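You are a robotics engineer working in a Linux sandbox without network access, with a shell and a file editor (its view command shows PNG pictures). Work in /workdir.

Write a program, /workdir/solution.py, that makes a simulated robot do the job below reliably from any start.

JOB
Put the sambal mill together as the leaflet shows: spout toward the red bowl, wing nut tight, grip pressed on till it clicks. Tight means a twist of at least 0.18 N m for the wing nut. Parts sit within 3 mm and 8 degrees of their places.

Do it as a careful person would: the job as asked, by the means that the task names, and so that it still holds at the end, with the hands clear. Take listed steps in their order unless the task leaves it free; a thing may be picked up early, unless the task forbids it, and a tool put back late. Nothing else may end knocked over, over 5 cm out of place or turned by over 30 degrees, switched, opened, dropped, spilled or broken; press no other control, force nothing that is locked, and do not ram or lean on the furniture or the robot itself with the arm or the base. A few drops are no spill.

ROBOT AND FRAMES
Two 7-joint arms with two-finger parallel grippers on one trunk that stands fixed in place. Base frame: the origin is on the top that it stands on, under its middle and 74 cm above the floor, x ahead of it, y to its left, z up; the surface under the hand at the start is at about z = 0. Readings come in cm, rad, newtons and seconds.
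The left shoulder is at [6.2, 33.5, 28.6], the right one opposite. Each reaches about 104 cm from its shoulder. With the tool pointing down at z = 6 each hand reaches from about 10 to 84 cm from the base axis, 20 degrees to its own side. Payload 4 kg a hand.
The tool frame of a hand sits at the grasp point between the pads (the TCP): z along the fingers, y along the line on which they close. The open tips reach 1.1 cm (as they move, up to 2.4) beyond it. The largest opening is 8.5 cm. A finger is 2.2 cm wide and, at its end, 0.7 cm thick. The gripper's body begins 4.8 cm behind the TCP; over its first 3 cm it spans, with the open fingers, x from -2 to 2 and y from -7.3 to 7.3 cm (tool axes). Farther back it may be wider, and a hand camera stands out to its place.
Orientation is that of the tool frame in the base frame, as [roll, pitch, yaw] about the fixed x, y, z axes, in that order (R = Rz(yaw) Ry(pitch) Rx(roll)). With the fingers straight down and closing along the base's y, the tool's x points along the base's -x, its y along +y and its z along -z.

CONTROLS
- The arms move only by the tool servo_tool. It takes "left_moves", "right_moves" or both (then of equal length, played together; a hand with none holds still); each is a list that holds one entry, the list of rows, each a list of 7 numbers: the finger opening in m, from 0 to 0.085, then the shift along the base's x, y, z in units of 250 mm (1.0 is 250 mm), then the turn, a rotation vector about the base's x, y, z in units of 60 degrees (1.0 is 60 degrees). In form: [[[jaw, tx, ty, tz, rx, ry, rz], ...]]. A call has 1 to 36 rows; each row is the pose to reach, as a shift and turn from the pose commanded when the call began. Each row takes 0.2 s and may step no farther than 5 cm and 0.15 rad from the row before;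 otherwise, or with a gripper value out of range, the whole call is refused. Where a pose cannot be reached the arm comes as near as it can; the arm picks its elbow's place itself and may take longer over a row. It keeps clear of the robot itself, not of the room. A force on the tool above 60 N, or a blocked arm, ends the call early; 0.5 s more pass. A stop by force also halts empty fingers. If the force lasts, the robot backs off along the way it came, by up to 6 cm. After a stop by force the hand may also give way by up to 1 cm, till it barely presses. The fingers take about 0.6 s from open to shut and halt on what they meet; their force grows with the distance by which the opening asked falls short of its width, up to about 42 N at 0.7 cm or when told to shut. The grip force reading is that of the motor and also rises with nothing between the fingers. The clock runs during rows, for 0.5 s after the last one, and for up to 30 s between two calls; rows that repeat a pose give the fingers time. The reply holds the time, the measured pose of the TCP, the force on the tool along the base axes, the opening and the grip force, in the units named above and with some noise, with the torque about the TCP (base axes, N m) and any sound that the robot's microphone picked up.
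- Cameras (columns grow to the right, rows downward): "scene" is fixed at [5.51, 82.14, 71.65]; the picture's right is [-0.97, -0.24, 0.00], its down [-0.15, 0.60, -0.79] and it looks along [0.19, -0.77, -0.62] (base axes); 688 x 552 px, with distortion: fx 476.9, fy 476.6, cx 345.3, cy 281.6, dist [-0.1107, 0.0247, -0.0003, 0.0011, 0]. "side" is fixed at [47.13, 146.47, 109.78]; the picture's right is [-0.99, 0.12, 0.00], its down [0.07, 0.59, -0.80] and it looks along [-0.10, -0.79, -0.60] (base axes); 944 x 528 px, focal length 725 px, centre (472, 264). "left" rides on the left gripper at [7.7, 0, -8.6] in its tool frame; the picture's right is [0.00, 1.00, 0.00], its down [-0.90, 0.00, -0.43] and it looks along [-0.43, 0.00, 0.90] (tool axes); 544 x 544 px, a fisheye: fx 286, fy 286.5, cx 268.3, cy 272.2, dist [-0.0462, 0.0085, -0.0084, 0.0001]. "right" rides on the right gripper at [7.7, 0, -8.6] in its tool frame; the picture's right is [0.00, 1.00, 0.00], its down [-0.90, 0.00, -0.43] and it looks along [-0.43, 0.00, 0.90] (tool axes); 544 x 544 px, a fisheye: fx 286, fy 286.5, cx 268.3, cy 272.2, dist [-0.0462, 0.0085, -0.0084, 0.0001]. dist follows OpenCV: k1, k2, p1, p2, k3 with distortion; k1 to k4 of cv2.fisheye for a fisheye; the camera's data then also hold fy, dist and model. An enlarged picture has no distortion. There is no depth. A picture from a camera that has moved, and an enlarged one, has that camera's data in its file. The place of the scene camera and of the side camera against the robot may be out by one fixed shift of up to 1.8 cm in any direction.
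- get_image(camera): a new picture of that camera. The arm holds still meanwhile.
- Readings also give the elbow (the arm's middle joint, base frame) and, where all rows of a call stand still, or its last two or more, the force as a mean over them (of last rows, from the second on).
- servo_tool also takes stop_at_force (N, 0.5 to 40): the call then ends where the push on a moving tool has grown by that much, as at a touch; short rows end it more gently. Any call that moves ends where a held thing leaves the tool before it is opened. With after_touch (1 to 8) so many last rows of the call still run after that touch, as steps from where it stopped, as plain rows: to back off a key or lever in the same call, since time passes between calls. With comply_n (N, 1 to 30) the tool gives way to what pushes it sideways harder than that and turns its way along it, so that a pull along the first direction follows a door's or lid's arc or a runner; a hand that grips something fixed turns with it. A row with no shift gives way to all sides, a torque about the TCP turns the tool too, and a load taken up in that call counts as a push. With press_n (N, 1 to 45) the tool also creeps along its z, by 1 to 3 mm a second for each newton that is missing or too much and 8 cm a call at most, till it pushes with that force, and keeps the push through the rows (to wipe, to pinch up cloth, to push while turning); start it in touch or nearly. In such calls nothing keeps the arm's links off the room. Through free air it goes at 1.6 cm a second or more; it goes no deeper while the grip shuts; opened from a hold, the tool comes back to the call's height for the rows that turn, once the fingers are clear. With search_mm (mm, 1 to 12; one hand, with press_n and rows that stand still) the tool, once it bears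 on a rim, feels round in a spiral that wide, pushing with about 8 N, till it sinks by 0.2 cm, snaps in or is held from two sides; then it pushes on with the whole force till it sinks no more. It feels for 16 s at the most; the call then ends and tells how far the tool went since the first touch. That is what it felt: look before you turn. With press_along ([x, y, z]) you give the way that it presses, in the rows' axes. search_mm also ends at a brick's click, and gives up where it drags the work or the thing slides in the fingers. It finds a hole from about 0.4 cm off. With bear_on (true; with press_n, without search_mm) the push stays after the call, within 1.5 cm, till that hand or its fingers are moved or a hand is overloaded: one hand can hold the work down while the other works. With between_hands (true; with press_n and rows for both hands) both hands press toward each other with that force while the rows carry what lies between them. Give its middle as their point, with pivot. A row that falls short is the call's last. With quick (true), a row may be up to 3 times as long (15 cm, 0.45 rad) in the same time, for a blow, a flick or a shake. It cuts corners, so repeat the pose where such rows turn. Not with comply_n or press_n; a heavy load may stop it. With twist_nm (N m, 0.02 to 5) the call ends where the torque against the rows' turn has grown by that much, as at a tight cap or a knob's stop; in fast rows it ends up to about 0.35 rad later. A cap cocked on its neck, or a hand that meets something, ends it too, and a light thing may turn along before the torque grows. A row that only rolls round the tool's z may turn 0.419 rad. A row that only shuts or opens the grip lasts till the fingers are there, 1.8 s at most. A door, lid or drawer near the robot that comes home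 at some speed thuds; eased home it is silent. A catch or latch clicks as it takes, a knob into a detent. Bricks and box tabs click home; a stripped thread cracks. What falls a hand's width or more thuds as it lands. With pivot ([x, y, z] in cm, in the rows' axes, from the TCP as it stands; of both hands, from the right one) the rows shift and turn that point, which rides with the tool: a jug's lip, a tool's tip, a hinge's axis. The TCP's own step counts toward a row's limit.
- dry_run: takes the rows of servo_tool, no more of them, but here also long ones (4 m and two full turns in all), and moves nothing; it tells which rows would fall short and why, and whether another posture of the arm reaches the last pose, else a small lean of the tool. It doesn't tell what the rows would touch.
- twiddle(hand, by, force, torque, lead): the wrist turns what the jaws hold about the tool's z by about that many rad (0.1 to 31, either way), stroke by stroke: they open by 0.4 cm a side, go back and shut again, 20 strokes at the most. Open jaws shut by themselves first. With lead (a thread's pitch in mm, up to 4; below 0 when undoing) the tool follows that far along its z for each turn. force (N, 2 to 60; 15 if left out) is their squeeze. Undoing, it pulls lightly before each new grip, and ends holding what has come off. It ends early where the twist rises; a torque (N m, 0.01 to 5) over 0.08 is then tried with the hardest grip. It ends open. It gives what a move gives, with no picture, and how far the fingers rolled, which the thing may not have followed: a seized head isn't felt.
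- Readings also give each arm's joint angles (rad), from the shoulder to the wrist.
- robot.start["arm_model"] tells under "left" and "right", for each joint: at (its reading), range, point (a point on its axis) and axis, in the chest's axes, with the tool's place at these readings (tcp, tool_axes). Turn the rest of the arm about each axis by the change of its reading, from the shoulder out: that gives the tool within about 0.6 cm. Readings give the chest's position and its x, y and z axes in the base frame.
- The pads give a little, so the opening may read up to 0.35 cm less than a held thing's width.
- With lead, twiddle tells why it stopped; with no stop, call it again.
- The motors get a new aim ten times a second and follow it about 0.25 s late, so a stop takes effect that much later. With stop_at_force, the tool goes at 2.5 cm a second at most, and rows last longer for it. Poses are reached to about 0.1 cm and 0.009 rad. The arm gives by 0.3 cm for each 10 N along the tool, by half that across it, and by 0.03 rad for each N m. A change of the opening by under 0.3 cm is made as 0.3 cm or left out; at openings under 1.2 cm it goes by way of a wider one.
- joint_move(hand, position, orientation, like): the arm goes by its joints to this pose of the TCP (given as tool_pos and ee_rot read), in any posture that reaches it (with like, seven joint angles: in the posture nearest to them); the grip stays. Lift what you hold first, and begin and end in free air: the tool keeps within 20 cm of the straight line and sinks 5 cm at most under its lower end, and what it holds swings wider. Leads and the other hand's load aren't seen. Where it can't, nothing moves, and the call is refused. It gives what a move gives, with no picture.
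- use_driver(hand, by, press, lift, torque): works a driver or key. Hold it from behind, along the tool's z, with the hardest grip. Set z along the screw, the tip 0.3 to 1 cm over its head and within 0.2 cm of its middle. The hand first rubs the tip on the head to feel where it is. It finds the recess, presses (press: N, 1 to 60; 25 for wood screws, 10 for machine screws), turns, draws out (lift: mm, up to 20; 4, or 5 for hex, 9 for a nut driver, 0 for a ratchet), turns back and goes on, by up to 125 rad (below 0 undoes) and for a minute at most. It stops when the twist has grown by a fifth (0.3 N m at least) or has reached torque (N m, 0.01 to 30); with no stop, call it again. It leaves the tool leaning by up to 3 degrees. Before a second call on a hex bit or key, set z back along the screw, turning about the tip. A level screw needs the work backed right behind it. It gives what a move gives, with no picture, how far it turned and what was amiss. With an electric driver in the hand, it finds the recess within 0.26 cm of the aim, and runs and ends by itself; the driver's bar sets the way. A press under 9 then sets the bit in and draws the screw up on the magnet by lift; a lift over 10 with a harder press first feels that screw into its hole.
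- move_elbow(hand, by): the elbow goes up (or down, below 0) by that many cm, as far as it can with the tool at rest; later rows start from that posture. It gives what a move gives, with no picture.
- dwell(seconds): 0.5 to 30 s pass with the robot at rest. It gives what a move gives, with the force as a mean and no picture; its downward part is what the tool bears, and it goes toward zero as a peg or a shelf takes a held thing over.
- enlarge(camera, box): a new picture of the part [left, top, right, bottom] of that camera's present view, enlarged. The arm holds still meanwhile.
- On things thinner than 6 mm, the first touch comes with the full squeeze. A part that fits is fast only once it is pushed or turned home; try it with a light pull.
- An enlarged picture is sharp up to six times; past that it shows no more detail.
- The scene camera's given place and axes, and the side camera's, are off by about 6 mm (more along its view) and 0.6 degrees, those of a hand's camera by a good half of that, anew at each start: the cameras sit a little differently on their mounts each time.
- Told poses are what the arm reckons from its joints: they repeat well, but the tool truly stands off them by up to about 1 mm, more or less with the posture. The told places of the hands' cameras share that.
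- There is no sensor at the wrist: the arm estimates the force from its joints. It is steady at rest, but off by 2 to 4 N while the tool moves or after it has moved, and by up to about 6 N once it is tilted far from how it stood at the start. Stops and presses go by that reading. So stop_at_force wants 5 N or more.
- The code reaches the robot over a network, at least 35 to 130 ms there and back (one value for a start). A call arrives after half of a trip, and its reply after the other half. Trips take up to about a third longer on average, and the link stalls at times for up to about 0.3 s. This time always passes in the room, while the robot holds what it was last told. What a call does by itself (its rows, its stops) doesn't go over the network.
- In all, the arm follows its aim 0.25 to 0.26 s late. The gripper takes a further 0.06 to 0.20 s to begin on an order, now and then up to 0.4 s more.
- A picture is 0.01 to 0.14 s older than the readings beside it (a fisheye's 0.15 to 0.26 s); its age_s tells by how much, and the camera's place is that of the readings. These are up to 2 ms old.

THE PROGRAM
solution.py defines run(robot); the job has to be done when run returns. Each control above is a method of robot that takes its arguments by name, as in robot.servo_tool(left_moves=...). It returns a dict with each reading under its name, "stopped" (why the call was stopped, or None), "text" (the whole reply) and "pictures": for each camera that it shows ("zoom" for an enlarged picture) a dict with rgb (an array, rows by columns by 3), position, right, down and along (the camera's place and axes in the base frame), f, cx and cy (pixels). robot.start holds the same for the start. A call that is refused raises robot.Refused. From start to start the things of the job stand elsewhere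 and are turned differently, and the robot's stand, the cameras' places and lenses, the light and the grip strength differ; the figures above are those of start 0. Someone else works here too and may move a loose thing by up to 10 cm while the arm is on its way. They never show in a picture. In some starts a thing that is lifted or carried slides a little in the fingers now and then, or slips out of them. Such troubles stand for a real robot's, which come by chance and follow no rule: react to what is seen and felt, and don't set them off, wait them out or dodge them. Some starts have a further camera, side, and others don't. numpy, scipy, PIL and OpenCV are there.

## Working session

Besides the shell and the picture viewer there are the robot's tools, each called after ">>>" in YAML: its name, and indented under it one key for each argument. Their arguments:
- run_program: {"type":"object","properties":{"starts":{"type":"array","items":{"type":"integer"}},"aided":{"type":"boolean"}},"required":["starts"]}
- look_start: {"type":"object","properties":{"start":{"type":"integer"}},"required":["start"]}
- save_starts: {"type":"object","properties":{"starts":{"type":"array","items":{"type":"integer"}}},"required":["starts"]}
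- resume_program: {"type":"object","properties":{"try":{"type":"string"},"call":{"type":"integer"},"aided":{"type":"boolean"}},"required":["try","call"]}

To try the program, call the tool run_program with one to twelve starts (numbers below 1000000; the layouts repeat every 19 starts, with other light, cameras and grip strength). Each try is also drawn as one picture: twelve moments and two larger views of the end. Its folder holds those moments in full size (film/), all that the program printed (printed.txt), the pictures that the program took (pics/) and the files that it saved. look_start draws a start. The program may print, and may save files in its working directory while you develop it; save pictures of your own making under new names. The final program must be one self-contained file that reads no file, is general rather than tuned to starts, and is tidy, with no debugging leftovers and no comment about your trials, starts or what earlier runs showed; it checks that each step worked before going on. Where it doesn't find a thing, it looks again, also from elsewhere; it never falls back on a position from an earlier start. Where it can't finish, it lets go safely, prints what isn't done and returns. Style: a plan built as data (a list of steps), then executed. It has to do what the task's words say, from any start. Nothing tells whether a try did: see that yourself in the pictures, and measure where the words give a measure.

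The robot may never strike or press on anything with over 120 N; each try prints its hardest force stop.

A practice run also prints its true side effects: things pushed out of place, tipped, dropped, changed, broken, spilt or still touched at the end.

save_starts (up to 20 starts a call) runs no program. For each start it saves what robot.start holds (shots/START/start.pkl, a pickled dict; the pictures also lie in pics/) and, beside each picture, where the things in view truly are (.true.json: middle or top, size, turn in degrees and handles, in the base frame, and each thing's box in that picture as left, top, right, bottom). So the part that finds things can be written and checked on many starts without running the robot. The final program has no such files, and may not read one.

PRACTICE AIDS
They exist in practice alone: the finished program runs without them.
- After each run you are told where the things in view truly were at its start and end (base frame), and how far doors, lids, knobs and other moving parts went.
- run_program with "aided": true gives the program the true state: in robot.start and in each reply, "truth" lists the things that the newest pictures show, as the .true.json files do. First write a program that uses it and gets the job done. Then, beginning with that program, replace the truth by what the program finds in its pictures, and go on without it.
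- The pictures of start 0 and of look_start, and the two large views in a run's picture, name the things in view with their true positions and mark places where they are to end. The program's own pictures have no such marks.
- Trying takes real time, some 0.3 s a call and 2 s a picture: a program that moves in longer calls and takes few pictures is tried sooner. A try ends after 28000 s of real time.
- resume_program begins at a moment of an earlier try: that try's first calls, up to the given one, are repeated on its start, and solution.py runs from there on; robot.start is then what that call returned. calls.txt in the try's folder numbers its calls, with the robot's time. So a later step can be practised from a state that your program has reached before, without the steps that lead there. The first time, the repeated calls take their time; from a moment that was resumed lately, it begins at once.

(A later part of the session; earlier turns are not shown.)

>>> run_program:
  starts: [1,2,3,4,5,6,7,8,10]
  aided: true

```text
start 1: the program ran to its end; ended at 100 s after 39 calls; force stops 0; side effects: none; picture: runs/008_start1/film.png
truly, at the start (base frame, cm): spouted pan middle [38.4, 44.5, 1.2], turned -75.0 degrees; lower burr middle [21.5, 46.3, 1.5], turned 98.0 degrees; brass spacer middle [20.4, -2.6, 1.9], turned -90.0 degrees; upper burr middle [17.3, -30.0, 4.7], turned 86.0 degrees; hopper middle [34.4, -19.6, 2.9], turned 39.0 degrees; crank middle [10.9, -4.7, 1.5], turned -63.0 degrees; nylon washer middle [20.5, -8.2, 2.1], turned -90.0 degrees; wing nut middle [9.8, 41.2, 1.0], turned -63.0 degrees; crank grip middle [21.1, 57.8, 2.9], turned 84.0 degrees; leaflet middle [61.6, 15.1, 13.3], turned -87.0 degrees
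truly, at the end (base frame, cm): spouted pan middle [38.4, 44.5, 1.2], turned -75.0 degrees; lower burr middle [21.5, 46.3, 1.5], turned 98.0 degrees; brass spacer middle [20.4, -2.6, 1.9], turned -90.0 degrees; upper burr middle [17.3, -30.0, 4.7], turned 86.0 degrees; hopper middle [34.4, -19.6, 2.9], turned 39.0 degrees; crank middle [10.9, -4.7, 1.5], turned -63.0 degrees; nylon washer middle [20.5, -8.2, 2.1], turned -90.0 degrees; wing nut middle [9.8, 41.2, 1.0], turned -63.0 degrees; crank grip middle [21.1, 57.8, 2.9], turned 84.0 degrees; sealed shallot tub middle [45.0, 63.0, 4.0], turned -90.0 degrees
left [-0.32 -0.15  0.63] [-0.27  0.16 -0.18] [29.05 12.95] -0.11 35.7
right [-0.08 -0.27 -0.23] [-0.15  0.41 -0.21] [29.08 12.98] 0.26 58.7
uncovered 0.068 0.308
uncovered 0.055 0.176
uncovered 0.014 0.073
clock 99.6 cpu 8

start 2: the program ran to its end; ended at 86 s after 39 calls; force stops 0; side effects: none; picture: runs/008_start2/film.png
truly, at the start (base frame, cm): spouted pan middle [43.2, 16.2, 1.2], turned -91.0 degrees; lower burr middle [34.8, 39.8, 1.5], turned -105.0 degrees; brass spacer middle [25.7, -13.8, 1.9], turned -104.0 degrees; upper burr middle [11.3, -24.7, 4.7], turned 89.0 degrees; hopper middle [43.0, -21.7, 2.9], turned 170.0 degrees; crank middle [11.2, 8.6, 1.5], turned -99.0 degrees; nylon washer middle [24.4, -19.2, 2.1], turned -104.0 degrees; wing nut middle [23.3, 25.7, 1.0], turned -118.0 degrees; crank grip middle [19.6, 40.4, 2.9], turned 141.0 degrees; peg board middle [25.1, -16.5, 1.0], turned -104.0 degrees; sambal bowl middle [29.0, 14.5, 2.1], turned 180.0 degrees
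truly, at the end (base frame, cm): spouted pan middle [43.2, 16.2, 1.2], turned -91.0 degrees; lower burr middle [34.8, 39.8, 1.5], turned -105.0 degrees; brass spacer middle [25.7, -13.8, 1.9], turned -104.0 degrees; upper burr middle [11.3, -24.7, 4.7], turned 89.0 degrees; hopper middle [43.0, -21.7, 2.9], turned 170.0 degrees; crank middle [11.2, 8.6, 1.5], turned -99.0 degrees; nylon washer middle [24.4, -19.2, 2.1], turned -104.0 degrees; wing nut middle [23.3, 25.7, 1.0], turned -118.0 degrees; crank grip middle [19.6, 40.4, 2.9], turned 141.0 degrees; sealed shallot tub middle [45.0, 53.0, 4.0], turned -90.0 degrees
left [-0.13 -0.25 -0.21] [ 0.22 -0.04 -0.49] [29.08  3.04] 0.42 29.6
right [-0.17 -0.05  0.27] [-0.14  0.33 -0.1 ] [29.14  3.05] 0.04 52.7
uncovered 0.05 0.249
uncovered 0.025 0.122
uncovered 0.0 0.05
clock 86.3 cpu 8

start 3: the program ran to its end; ended at 91 s after 38 calls; force stops 0; side effects: none; picture: runs/008_start3/film.png
truly, at the start (base frame, cm): spouted pan middle [26.7, 25.4, 1.2], turned 157.0 degrees; lower burr middle [29.0, 9.5, 1.5], turned -7.0 degrees; brass spacer middle [3.2, -10.7, 1.9], turned -79.0 degrees; upper burr middle [-5.5, -25.7, 4.7], turned 102.0 degrees; hopper middle [24.9, -22.4, 2.9], turned 25.0 degrees; crank middle [37.3, -37.4, 1.5], turned 50.0 degrees; nylon washer middle [4.2, -16.2, 2.1], turned -79.0 degrees; wing nut middle [9.8, 9.2, 1.0], turned -68.0 degrees; crank grip middle [5.0, 22.9, 2.9], turned 14.0 degrees; leaflet middle [50.7, -7.4, 13.3], turned -87.0 degrees; sambal bowl middle [19.0, 9.5, 2.1], turned 180.0 degrees
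truly, at the end (base frame, cm): spouted pan middle [26.7, 25.4, 1.2], turned 157.0 degrees; lower burr middle [29.0, 9.5, 1.5], turned -7.0 degrees; brass spacer middle [3.2, -10.7, 1.9], turned -79.0 degrees; upper burr middle [-5.5, -25.7, 4.7], turned 102.0 degrees; hopper middle [24.9, -22.4, 2.9], turned 25.0 degrees; crank middle [37.3, -37.4, 1.5], turned 50.0 degrees; nylon washer middle [4.2, -16.2, 2.1], turned -79.0 degrees; wing nut middle [9.8, 9.2, 1.0], turned -68.0 degrees; crank grip middle [5.0, 22.9, 2.9], turned 14.0 degrees; sealed shallot tub middle [35.0, 48.0, 4.0], turned -90.0 degrees
left [ 0.14  0.12 -0.41] [ 0.09 -0.13  0.25] [18.96 -1.88] -0.07 28.6
right [-0.16  0.1  -0.5 ] [ 0.06 -0.06  0.06] [18.98 -1.86] -0.02 51.0
uncovered 0.132 0.337
uncovered 0.067 0.244
uncovered 0.0 0.133
clock 91.2 cpu 8

start 4: the program ran to its end; ended at 93 s after 39 calls; force stops 0; side effects: none; picture: runs/008_start4/film.png
truly, at the start (base frame, cm): spouted pan middle [37.7, 39.6, 1.2], turned -176.0 degrees; lower burr middle [12.2, 19.7, 1.5], turned -10.0 degrees; brass spacer middle [21.9, -5.7, 1.9], turned -71.0 degrees; upper burr middle [13.3, 8.7, 4.7], turned -158.0 degrees; hopper middle [51.1, -16.8, 2.9], turned -5.0 degrees; crank middle [21.9, -19.8, 1.5], turned -175.0 degrees; nylon washer middle [23.7, -11.0, 2.1], turned -71.0 degrees; wing nut middle [41.7, 28.5, 1.0], turned -133.0 degrees; crank grip middle [11.3, 60.0, 2.9], turned 24.0 degrees; leaflet middle [60.6, 16.7, 13.3], turned -90.0 degrees; sambal bowl middle [29.0, 24.5, 2.1], turned 180.0 degrees
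truly, at the end (base frame, cm): spouted pan middle [37.7, 39.6, 1.2], turned -176.0 degrees; lower burr middle [12.2, 19.7, 1.5], turned -10.0 degrees; brass spacer middle [21.9, -5.7, 1.9], turned -71.0 degrees; upper burr middle [13.3, 8.7, 4.7], turned -158.0 degrees; hopper middle [51.1, -16.8, 2.9], turned -5.0 degrees; crank middle [21.9, -19.8, 1.5], turned -175.0 degrees; nylon washer middle [23.7, -11.0, 2.1], turned -71.0 degrees; wing nut middle [41.7, 28.5, 1.0], turned -133.0 degrees; crank grip middle [11.3, 60.0, 2.9], turned 24.0 degrees; sealed shallot tub middle [45.0, 63.0, 4.0], turned -90.0 degrees
left [-0.25  0.07 -0.13] [ 0.26 -0.12 -0.14] [29.09 12.89] 0.12 28.1
right [-0.24 -0.16 -0.54] [ 0.1  -0.32 -0.02] [29.05 12.86] -0.12 51.0
uncovered 0.061 0.279
uncovered 0.055 0.15
uncovered 0.014 0.064
clock 93.2 cpu 9

start 5: the program ran to its end; ended at 97 s after 38 calls; force stops 0; side effects: none; picture: runs/008_start5/film.png
truly, at the start (base frame, cm): spouted pan middle [25.5, 24.0, 1.2], turned -78.0 degrees; lower burr middle [9.4, 4.7, 1.5], turned -87.0 degrees; brass spacer middle [12.2, -17.1, 1.9], turned -101.0 degrees; upper burr middle [-0.5, -13.9, 4.7], turned -154.0 degrees; hopper middle [30.4, -29.6, 2.9], turned 23.0 degrees; crank middle [30.8, -16.1, 1.5], turned 167.0 degrees; nylon washer middle [11.1, -22.6, 2.1], turned -101.0 degrees; wing nut middle [11.3, 12.5, 1.0], turned -27.0 degrees; crank grip middle [12.7, 25.8, 2.9], turned 4.0 degrees; sambal bowl middle [24.0, 9.5, 2.1], turned 180.0 degrees; leaflet middle [55.1, -14.0, 13.3], turned -94.0 degrees
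truly, at the end (base frame, cm): spouted pan middle [25.5, 24.0, 1.2], turned -78.0 degrees; lower burr middle [9.4, 4.7, 1.5], turned -87.0 degrees; brass spacer middle [12.2, -17.1, 1.9], turned -101.0 degrees; upper burr middle [-0.5, -13.9, 4.7], turned -154.0 degrees; hopper middle [30.4, -29.6, 2.9], turned 23.0 degrees; crank middle [30.8, -16.1, 1.5], turned 167.0 degrees; nylon washer middle [11.1, -22.6, 2.1], turned -101.0 degrees; wing nut middle [11.3, 12.5, 1.0], turned -27.0 degrees; crank grip middle [12.7, 25.8, 2.9], turned 4.0 degrees; sealed chilli tub middle [40.0, -52.0, 4.0], turned -90.0 degrees
left [-0.41  0.11 -0.54] [ 0.09  0.33 -0.08] [24.06 -2.12] 0.26 29.9
right [-0.19  0.27 -0.17] [0.08 0.03 0.23] [24.01 -2.13] -0.14 51.9
uncovered 0.101 0.291
uncovered 0.054 0.202
uncovered 0.0 0.103
clock 97.3 cpu 8

start 6: the program ran to its end; ended at 90 s after 38 calls; force stops 0; side effects: none; picture: runs/008_start6/film.png
truly, at the start (base frame, cm): spouted pan middle [35.0, 40.6, 1.2], turned 150.0 degrees; lower burr middle [5.6, 20.5, 1.5], turned -98.0 degrees; brass spacer middle [16.5, -6.2, 1.9], turned -58.0 degrees; upper burr middle [40.3, 2.4, 4.7], turned -147.0 degrees; hopper middle [42.4, -19.4, 2.9], turned -69.0 degrees; crank middle [21.4, 5.3, 1.5], turned -88.0 degrees; nylon washer middle [19.5, -11.0, 2.1], turned -58.0 degrees; wing nut middle [15.9, 44.4, 1.0], turned -154.0 degrees; crank grip middle [16.0, 12.4, 2.9], turned 17.0 degrees; sambal bowl middle [29.0, 19.5, 2.1], turned 180.0 degrees; peg board middle [18.0, -8.6, 1.0], turned -58.0 degrees; leaflet middle [60.9, 10.3, 13.3], turned -89.0 degrees
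truly, at the end (base frame, cm): spouted pan middle [35.0, 40.6, 1.2], turned 150.0 degrees; lower burr middle [5.6, 20.5, 1.5], turned -98.0 degrees; brass spacer middle [16.5, -6.2, 1.9], turned -58.0 degrees; upper burr middle [40.3, 2.4, 4.7], turned -147.0 degrees; hopper middle [42.4, -19.4, 2.9], turned -69.0 degrees; crank middle [21.4, 5.3, 1.5], turned -88.0 degrees; nylon washer middle [19.5, -11.0, 2.1], turned -58.0 degrees; wing nut middle [15.9, 44.4, 1.0], turned -154.0 degrees; crank grip middle [16.0, 12.4, 2.9], turned 17.0 degrees; sealed shallot tub middle [45.0, 58.0, 4.0], turned -90.0 degrees
left [0.06 0.14 0.22] [ 0.25  0.31 -0.08] [28.87  7.93] -0.22 28.5
right [0.11 0.09 0.33] [ 0.27 -0.13 -0.53] [28.89  7.9 ] 0.15 51.5
uncovered 0.071 0.277
uncovered 0.04 0.136
uncovered 0.01 0.077
clock 89.4 cpu 7

start 7: the program ran to its end; ended at 96 s after 39 calls; force stops 0; side effects: none; picture: runs/008_start7/film.png
truly, at the start (base frame, cm): spouted pan middle [46.3, 52.7, 1.2], turned 61.0 degrees; lower burr middle [10.3, 48.6, 1.5], turned 164.0 degrees; brass spacer middle [24.1, 9.3, 1.9], turned -115.0 degrees; upper burr middle [7.0, 11.6, 4.7], turned 24.0 degrees; hopper middle [36.2, 8.4, 2.9], turned 176.0 degrees; crank middle [12.8, -7.7, 1.5], turned 163.0 degrees; nylon washer middle [21.8, 4.2, 2.1], turned -115.0 degrees; wing nut middle [34.8, 54.6, 1.0], turned 94.0 degrees; crank grip middle [18.3, 56.5, 2.9], turned 68.0 degrees; sambal bowl middle [29.0, 34.5, 2.1], turned 180.0 degrees; leaflet middle [58.5, 16.6, 13.3], turned -78.0 degrees
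truly, at the end (base frame, cm): spouted pan middle [46.3, 52.7, 1.2], turned 61.0 degrees; lower burr middle [10.3, 48.6, 1.5], turned 164.0 degrees; brass spacer middle [24.1, 9.3, 1.9], turned -115.0 degrees; upper burr middle [7.0, 11.6, 4.7], turned 24.0 degrees; hopper middle [36.2, 8.4, 2.9], turned 176.0 degrees; crank middle [12.8, -7.7, 1.5], turned 163.0 degrees; nylon washer middle [21.8, 4.2, 2.1], turned -115.0 degrees; wing nut middle [34.8, 54.6, 1.0], turned 94.0 degrees; crank grip middle [18.3, 56.5, 2.9], turned 68.0 degrees; sambal bowl middle [29.0, 34.5, 2.1], turned 180.0 degrees
left [ 0.15 -0.03 -0.62] [0.17 0.24 0.03] [28.9  23.08] 0.38 33.6
right [ 0.29 -0.08  0.08] [ 0.27 -0.28  0.77] [29.11 23.04] -0.66 58.4
uncovered 0.014 0.148
uncovered 0.01 0.05
uncovered 0.0 0.014
clock 96.3 cpu 8

start 8: the program ran to its end; ended at 81 s after 38 calls; force stops 0; side effects: none; picture: runs/008_start8/film.png
truly, at the start (base frame, cm): spouted pan middle [25.6, 29.5, 1.2], turned 40.0 degrees; lower burr middle [17.4, 13.7, 1.5], turned -170.0 degrees; brass spacer middle [15.3, -7.7, 1.9], turned -98.0 degrees; upper burr middle [45.4, -34.8, 4.7], turned -68.0 degrees; hopper middle [44.3, -21.4, 2.9], turned 177.0 degrees; crank middle [20.2, -30.6, 1.5], turned -99.0 degrees; nylon washer middle [14.5, -13.2, 2.1], turned -98.0 degrees; wing nut middle [30.1, 46.1, 1.0], turned -52.0 degrees; crank grip middle [0.0, 14.9, 2.9], turned 110.0 degrees; leaflet middle [51.5, 15.2, 13.3], turned -75.0 degrees; peg board middle [14.9, -10.4, 1.0], turned -98.0 degrees; sambal bowl middle [29.0, 14.5, 2.1], turned 180.0 degrees
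truly, at the end (base frame, cm): spouted pan middle [25.6, 29.5, 1.2], turned 40.0 degrees; lower burr middle [17.4, 13.7, 1.5], turned -170.0 degrees; brass spacer middle [15.3, -7.7, 1.9], turned -98.0 degrees; upper burr middle [45.4, -34.8, 4.7], turned -68.0 degrees; hopper middle [44.3, -21.4, 2.9], turned 177.0 degrees; crank middle [20.2, -30.6, 1.5], turned -99.0 degrees; nylon washer middle [14.5, -13.2, 2.1], turned -98.0 degrees; wing nut middle [30.1, 46.1, 1.0], turned -52.0 degrees; crank grip middle [0.0, 14.9, 2.9], turned 110.0 degrees; sealed shallot tub middle [45.0, 53.0, 4.0], turned -90.0 degrees
left [ 0.02  0.04 -0.03] [-0.03  0.13 -0.06] [29.02  3.06] 0.27 29.8
right [ 0.01  0.4  -0.32] [-0.02 -0.25  0.22] [28.94  3.1 ] 0.01 53.2
uncovered 0.071 0.276
uncovered 0.044 0.147
uncovered 0.0 0.073
clock 81.1 cpu 8

start 10: the program ran to its end; ended at 91 s after 38 calls; force stops 0; side effects: none; picture: runs/008_start10/film.png
truly, at the start (base frame, cm): spouted pan middle [35.5, 30.0, 1.2], turned 97.0 degrees; lower burr middle [41.3, 6.2, 1.5], turned 67.0 degrees; brass spacer middle [17.9, -1.5, 1.9], turned -84.0 degrees; upper burr middle [41.9, -9.2, 4.7], turned -73.0 degrees; hopper middle [32.4, -26.9, 2.9], turned 90.0 degrees; crank middle [10.9, -18.9, 1.5], turned -116.0 degrees; nylon washer middle [18.5, -7.0, 2.1], turned -84.0 degrees; wing nut middle [4.1, 23.3, 1.0], turned -48.0 degrees; crank grip middle [17.2, 4.8, 2.9], turned -11.0 degrees; leaflet middle [59.1, -4.3, 13.3], turned -88.0 degrees; sambal bowl middle [29.0, 14.5, 2.1], turned 180.0 degrees
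truly, at the end (base frame, cm): spouted pan middle [35.5, 30.0, 1.2], turned 97.0 degrees; lower burr middle [41.3, 6.2, 1.5], turned 67.0 degrees; brass spacer middle [17.9, -1.5, 1.9], turned -84.0 degrees; upper burr middle [41.9, -9.2, 4.7], turned -73.0 degrees; hopper middle [32.4, -26.9, 2.9], turned 90.0 degrees; crank middle [10.9, -18.9, 1.5], turned -116.0 degrees; nylon washer middle [18.5, -7.0, 2.1], turned -84.0 degrees; wing nut middle [4.1, 23.3, 1.0], turned -48.0 degrees; crank grip middle [17.2, 4.8, 2.9], turned -11.0 degrees; sealed chilli tub middle [45.0, -47.0, 4.0], turned -90.0 degrees
left [-0.08  0.26 -0.16] [0.27 0.26 0.39] [28.96  2.89] -0.06 29.7
right [-0.28  0.25  0.7 ] [ 0.21  0.28 -0.48] [28.89  2.91] 0.23 53.3
uncovered 0.06 0.215
uncovered 0.03 0.091
uncovered 0.0 0.066
clock 91.1 cpu 9
```

>>> run_program:
  starts: [11,12,13,14,15,16,17,18]
  aided: true

```text
start 11: the program ran to its end; ended at 102 s after 38 calls; force stops 0; side effects: none; picture: runs/009_start11/film.png
truly, at the start (base frame, cm): spouted pan middle [36.1, 18.2, 1.2], turned -89.0 degrees; lower burr middle [12.3, -4.8, 1.5], turned -85.0 degrees; brass spacer middle [20.5, -14.5, 1.9], turned -81.0 degrees; upper burr middle [9.9, -23.0, 4.7], turned 180.0 degrees; hopper middle [38.2, -36.2, 2.9], turned 37.0 degrees; crank middle [16.8, -43.4, 1.5], turned -166.0 degrees; nylon washer middle [21.4, -20.0, 2.1], turned -81.0 degrees; wing nut middle [9.7, 15.3, 1.0], turned 149.0 degrees; crank grip middle [8.2, 2.9, 2.9], turned -148.0 degrees; leaflet middle [55.1, -3.6, 13.3], turned -90.0 degrees
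truly, at the end (base frame, cm): spouted pan middle [36.1, 18.2, 1.2], turned -89.0 degrees; lower burr middle [12.3, -4.8, 1.5], turned -85.0 degrees; brass spacer middle [20.5, -14.5, 1.9], turned -81.0 degrees; upper burr middle [9.9, -23.0, 4.7], turned 180.0 degrees; hopper middle [38.2, -36.2, 2.9], turned 37.0 degrees; crank middle [16.8, -43.4, 1.5], turned -166.0 degrees; nylon washer middle [21.4, -20.0, 2.1], turned -81.0 degrees; wing nut middle [9.7, 15.3, 1.0], turned 149.0 degrees; crank grip middle [8.2, 2.9, 2.9], turned -148.0 degrees; sealed chilli tub middle [40.0, -52.0, 4.0], turned -90.0 degrees
left [0.17 0.24 0.1 ] [ 0.23 -0.25  0.91] [23.92 -2.07] -0.53 29.5
right [-0.03  0.04 -0.51] [ 0.27 -0.02 -0.19] [23.89 -2.07] 0.18 51.8
uncovered 0.106 0.319
uncovered 0.018 0.216
uncovered 0.0 0.115
clock 102.0 cpu 8

start 12: the program ran to its end; ended at 104 s after 38 calls; force stops 0; side effects: none; picture: runs/009_start12/film.png
truly, at the start (base frame, cm): spouted pan middle [26.3, 28.4, 1.2], turned -11.0 degrees; lower burr middle [39.4, 2.4, 1.5], turned -14.0 degrees; brass spacer middle [20.6, -12.7, 1.9], turned -87.0 degrees; upper burr middle [-5.3, -12.4, 4.7], turned 170.0 degrees; hopper middle [25.3, -29.4, 2.9], turned 153.0 degrees; crank middle [14.4, -38.5, 1.5], turned -99.0 degrees; nylon washer middle [20.9, -18.3, 2.1], turned -87.0 degrees; wing nut middle [20.2, 44.9, 1.0], turned 85.0 degrees; crank grip middle [4.4, 23.2, 2.9], turned 110.0 degrees; leaflet middle [54.5, 1.7, 13.3], turned -89.0 degrees; sambal bowl middle [24.0, 14.5, 2.1], turned 180.0 degrees
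truly, at the end (base frame, cm): spouted pan middle [26.3, 28.4, 1.2], turned -11.0 degrees; lower burr middle [39.4, 2.4, 1.5], turned -14.0 degrees; brass spacer middle [20.6, -12.7, 1.9], turned -87.0 degrees; upper burr middle [-5.3, -12.4, 4.7], turned 170.0 degrees; hopper middle [25.3, -29.4, 2.9], turned 153.0 degrees; crank middle [14.4, -38.5, 1.5], turned -99.0 degrees; nylon washer middle [20.9, -18.3, 2.1], turned -87.0 degrees; wing nut middle [20.2, 44.9, 1.0], turned 85.0 degrees; crank grip middle [4.4, 23.2, 2.9], turned 110.0 degrees; sealed chilli tub middle [40.0, -47.0, 4.0], turned -90.0 degrees
left [0.04 0.31 0.51] [ 0.03 -0.46  0.78] [23.94  2.92] -0.81 29.2
right [ 0.12  0.14 -0.32] [ 0.74 -0.5  -0.19] [23.93  2.95] 0.23 51.6
uncovered 0.113 0.288
uncovered 0.043 0.191
uncovered 0.0 0.11
clock 104.1 cpu 9

start 13: the program ran to its end; ended at 29 s after 13 calls; force stops 0; side effects: none; picture: runs/009_start13/film.png
truly, at the start (base frame, cm): spouted pan middle [35.0, 32.8, 1.2], turned 117.0 degrees; lower burr middle [6.3, 16.0, 1.5], turned -166.0 degrees; brass spacer middle [14.9, -14.3, 1.9], turned -55.0 degrees; upper burr middle [29.8, -25.6, 4.7], turned -63.0 degrees; hopper middle [43.7, -27.0, 2.9], turned -6.0 degrees; crank middle [38.0, -9.8, 1.5], turned 19.0 degrees; nylon washer middle [18.1, -18.9, 2.1], turned -55.0 degrees; wing nut middle [23.1, 41.5, 1.0], turned -161.0 degrees; crank grip middle [10.9, 8.3, 2.9], turned 117.0 degrees; sambal bowl middle [29.0, 14.5, 2.1], turned 180.0 degrees; leaflet middle [60.7, 4.6, 13.3], turned -89.0 degrees; peg board middle [16.5, -16.6, 1.0], turned -55.0 degrees
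truly, at the end (base frame, cm): spouted pan middle [35.0, 32.8, 1.2], turned 117.0 degrees; lower burr middle [6.3, 16.0, 1.5], turned -166.0 degrees; brass spacer middle [14.9, -14.3, 1.9], turned -55.0 degrees; upper burr middle [29.8, -25.6, 4.7], turned -63.0 degrees; hopper middle [43.7, -27.0, 2.9], turned -6.0 degrees; crank middle [38.0, -9.8, 1.5], turned 19.0 degrees; nylon washer middle [18.1, -18.9, 2.1], turned -55.0 degrees; wing nut middle [23.1, 41.5, 1.0], turned -161.0 degrees; crank grip middle [10.9, 8.3, 2.9], turned 117.0 degrees; sambal bowl middle [29.0, 14.5, 2.1], turned 180.0 degrees; leaflet middle [60.7, 4.6, 13.3], turned -89.0 degrees; peg board middle [16.5, -16.6, 1.0], turned -55.0 degrees; sealed chilli tub middle [45.0, -47.0, 4.0], turned -90.0 degrees
TROUBLE the mill base does not look as it should
clock 28.8 cpu 5

start 14: the program ran to its end; ended at 0 s after 0 calls; force stops 0; side effects: none; picture: runs/009_start14/film.png
truly, at the start (base frame, cm): spouted pan middle [33.6, 2.6, 1.2], turned -145.0 degrees; lower burr middle [8.5, 16.4, 1.5], turned 104.0 degrees; brass spacer middle [3.1, -13.1, 1.9], turned -127.0 degrees; upper burr middle [-17.7, -7.7, 4.7], turned 109.0 degrees; hopper middle [19.9, -10.6, 2.9], turned 143.0 degrees; crank middle [-17.3, -24.0, 1.5], turned 159.0 degrees; nylon washer middle [-0.2, -17.6, 2.1], turned -127.0 degrees; wing nut middle [39.5, 30.2, 1.0], turned -99.0 degrees; crank grip middle [41.4, 37.1, 2.9], turned -30.0 degrees; leaflet middle [44.5, -13.1, 13.3], turned -138.0 degrees; sambal bowl middle [23.7, 11.0, 2.1], turned 135.0 degrees
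truly, at the end (base frame, cm): spouted pan middle [33.6, 2.6, 1.2], turned -145.0 degrees; lower burr middle [8.5, 16.4, 1.5], turned 104.0 degrees; brass spacer middle [3.1, -13.1, 1.9], turned -127.0 degrees; upper burr middle [-17.7, -7.7, 4.7], turned 109.0 degrees; hopper middle [19.9, -10.6, 2.9], turned 143.0 degrees; crank middle [-17.3, -24.0, 1.5], turned 159.0 degrees; nylon washer middle [-0.2, -17.6, 2.1], turned -127.0 degrees; wing nut middle [39.5, 30.2, 1.0], turned -99.0 degrees; crank grip middle [41.4, 37.1, 2.9], turned -30.0 degrees; leaflet middle [44.5, -13.1, 13.3], turned -138.0 degrees; sambal bowl middle [23.7, 11.0, 2.1], turned 135.0 degrees
TROUBLE the right arm has no free way
clock 0.0 cpu 4

start 15: the program ran to its end; ended at 82 s after 37 calls; force stops 0; side effects: none; picture: runs/009_start15/film.png
truly, at the start (base frame, cm): spouted pan middle [20.5, 23.5, 1.2], turned -75.0 degrees; lower burr middle [12.3, 9.0, 1.5], turned -6.0 degrees; brass spacer middle [11.5, -13.2, 1.9], turned -119.0 degrees; upper burr middle [27.5, -14.3, 4.7], turned -85.0 degrees; hopper middle [23.0, -28.4, 2.9], turned -21.0 degrees; crank middle [21.9, -45.5, 1.5], turned 158.0 degrees; nylon washer middle [8.8, -18.1, 2.1], turned -119.0 degrees; wing nut middle [24.8, 38.4, 1.0], turned -144.0 degrees; crank grip middle [8.6, -1.9, 2.9], turned -115.0 degrees; leaflet middle [53.9, 9.6, 13.3], turned -93.0 degrees; sambal bowl middle [24.0, 9.5, 2.1], turned 180.0 degrees
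truly, at the end (base frame, cm): spouted pan middle [20.5, 23.5, 1.2], turned -75.0 degrees; lower burr middle [12.3, 9.0, 1.5], turned -6.0 degrees; brass spacer middle [11.5, -13.2, 1.9], turned -119.0 degrees; upper burr middle [27.5, -14.3, 4.7], turned -85.0 degrees; hopper middle [23.0, -28.4, 2.9], turned -21.0 degrees; crank middle [21.9, -45.5, 1.5], turned 158.0 degrees; nylon washer middle [8.8, -18.1, 2.1], turned -119.0 degrees; wing nut middle [24.8, 38.4, 1.0], turned -144.0 degrees; crank grip middle [8.6, -1.9, 2.9], turned -115.0 degrees; sealed chilli tub middle [40.0, -52.0, 4.0], turned -90.0 degrees
left [ 0.21  0.02 -0.44] [ 0.46 -0.55  0.18] [23.87 -2.  ] -0.26 29.1
right [ 0.24 -0.12 -0.05] [-0.16  0.15 -0.47] [23.87 -1.96] 0.27 51.5
uncovered 0.135 0.301
uncovered 0.09 0.213
uncovered 0.002 0.141
clock 81.4 cpu 8

start 16: the program ran to its end; ended at 81 s after 38 calls; force stops 0; side effects: none; picture: runs/009_start16/film.png
truly, at the start (base frame, cm): spouted pan middle [34.2, 19.7, 1.2], turned 179.0 degrees; lower burr middle [3.6, -12.2, 1.5], turned -110.0 degrees; brass spacer middle [16.3, -18.5, 1.9], turned -87.0 degrees; upper burr middle [27.3, -28.1, 4.7], turned -89.0 degrees; hopper middle [23.5, -41.7, 2.9], turned 44.0 degrees; crank middle [5.8, -44.3, 1.5], turned -26.0 degrees; nylon washer middle [16.5, -24.1, 2.1], turned -87.0 degrees; wing nut middle [12.6, 20.5, 1.0], turned -180.0 degrees; crank grip middle [10.4, 15.1, 2.9], turned -81.0 degrees; leaflet middle [47.1, -15.6, 13.3], turned -103.0 degrees; sealed chilli tub middle [35.0, -57.0, 4.0], turned -90.0 degrees; sambal bowl middle [19.0, 4.5, 2.1], turned 180.0 degrees
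truly, at the end (base frame, cm): spouted pan middle [34.2, 19.7, 1.2], turned 179.0 degrees; lower burr middle [3.6, -12.2, 1.5], turned -110.0 degrees; brass spacer middle [16.3, -18.5, 1.9], turned -87.0 degrees; upper burr middle [27.3, -28.1, 4.7], turned -89.0 degrees; hopper middle [23.5, -41.7, 2.9], turned 44.0 degrees; crank middle [5.8, -44.3, 1.5], turned -26.0 degrees; nylon washer middle [16.5, -24.1, 2.1], turned -87.0 degrees; wing nut middle [12.6, 20.5, 1.0], turned -180.0 degrees; crank grip middle [10.4, 15.1, 2.9], turned -81.0 degrees; sealed chilli tub middle [35.0, -57.0, 4.0], turned -90.0 degrees
left [ 0.04  0.39 -0.84] [ 0.2  -0.1   0.13] [19.01 -6.97] -0.08 28.8
right [-0.15  0.19 -0.16] [ 0.26 -0.09 -0.08] [19.1  -6.99] 0.04 51.3
uncovered 0.154 0.388
uncovered 0.093 0.278
uncovered 0.008 0.168
clock 81.3 cpu 8

start 17: the program ran to its end; ended at 78 s after 38 calls; force stops 0; side effects: none; picture: runs/009_start17/film.png
truly, at the start (base frame, cm): spouted pan middle [35.0, 29.1, 1.2], turned -176.0 degrees; lower burr middle [21.8, 34.2, 1.5], turned 22.0 degrees; brass spacer middle [24.3, -20.1, 1.9], turned -108.0 degrees; upper burr middle [38.2, 9.0, 4.7], turned -163.0 degrees; hopper middle [44.1, -30.7, 2.9], turned -112.0 degrees; crank middle [10.8, -4.2, 1.5], turned 70.0 degrees; nylon washer middle [22.6, -25.4, 2.1], turned -108.0 degrees; wing nut middle [12.7, 39.7, 1.0], turned -70.0 degrees; crank grip middle [10.0, 12.0, 2.9], turned -169.0 degrees; leaflet middle [56.6, 6.2, 13.3], turned -90.0 degrees; sambal bowl middle [24.0, 9.5, 2.1], turned 180.0 degrees; peg board middle [23.4, -22.8, 1.0], turned -108.0 degrees
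truly, at the end (base frame, cm): spouted pan middle [35.0, 29.1, 1.2], turned -176.0 degrees; lower burr middle [21.8, 34.2, 1.5], turned 22.0 degrees; brass spacer middle [24.3, -20.1, 1.9], turned -108.0 degrees; upper burr middle [38.2, 9.0, 4.7], turned -163.0 degrees; hopper middle [44.1, -30.7, 2.9], turned -112.0 degrees; crank middle [10.8, -4.2, 1.5], turned 70.0 degrees; nylon washer middle [22.6, -25.4, 2.1], turned -108.0 degrees; wing nut middle [12.7, 39.7, 1.0], turned -70.0 degrees; crank grip middle [10.0, 12.0, 2.9], turned -169.0 degrees; sealed chilli tub middle [40.0, -52.0, 4.0], turned -90.0 degrees
left [ 0.15  0.05 -0.67] [-0.03  0.1  -0.23] [23.93 -2.03] -0.02 28.3
right [0.18 0.15 0.  ] [0.02 0.11 0.31] [23.92 -2.06] -0.01 49.9
uncovered 0.112 0.345
uncovered 0.067 0.234
uncovered 0.003 0.121
clock 78.3 cpu 8

start 18: the program ran to its end; ended at 93 s after 38 calls; force stops 0; side effects: none; picture: runs/009_start18/film.png
truly, at the start (base frame, cm): spouted pan middle [30.6, 47.7, 1.2], turned -5.0 degrees; lower burr middle [40.6, 33.3, 1.5], turned -104.0 degrees; brass spacer middle [24.3, 10.8, 1.9], turned -90.0 degrees; upper burr middle [32.0, 8.8, 4.7], turned 163.0 degrees; hopper middle [23.7, -22.4, 2.9], turned 15.0 degrees; crank middle [16.1, -1.0, 1.5], turned -101.0 degrees; nylon washer middle [24.2, 5.2, 2.1], turned -90.0 degrees; wing nut middle [16.9, 56.0, 1.0], turned -49.0 degrees; crank grip middle [42.7, 60.7, 2.9], turned -66.0 degrees; leaflet middle [60.5, 24.7, 13.3], turned -86.0 degrees; peg board middle [24.3, 8.0, 1.0], turned -90.0 degrees; sambal bowl middle [29.0, 34.5, 2.1], turned 180.0 degrees
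truly, at the end (base frame, cm): spouted pan middle [30.6, 47.7, 1.2], turned -5.0 degrees; lower burr middle [40.6, 33.3, 1.5], turned -104.0 degrees; brass spacer middle [24.3, 10.8, 1.9], turned -90.0 degrees; upper burr middle [32.0, 8.8, 4.7], turned 163.0 degrees; hopper middle [23.7, -22.4, 2.9], turned 15.0 degrees; crank middle [16.1, -1.0, 1.5], turned -101.0 degrees; nylon washer middle [24.2, 5.2, 2.1], turned -90.0 degrees; wing nut middle [16.9, 56.0, 1.0], turned -49.0 degrees; crank grip middle [42.7, 60.7, 2.9], turned -66.0 degrees; sambal bowl middle [29.0, 34.5, 2.1], turned 180.0 degrees
left [-0.23 -0.24  0.47] [-0.19  0.04 -0.1 ] [28.97 23.02] 0.23 34.2
right [-0.48 -0.24  0.12] [ 0.07  0.28 -0.54] [28.91 23.16] 0.51 59.2
uncovered 0.043 0.213
uncovered 0.043 0.093
uncovered 0.0 0.043
clock 93.1 cpu 9
```

```bash
cd /workdir; mkdir -p surv; for d in runs/00[789]_start*; do cp $d/set.pkl surv/${d##*start}.pkl; done; du -sh surv runs; df -h . | tail -1
```

```text
164M	surv
494M	runs
/dev/vda        252G  2.2G   79G   3% /
```

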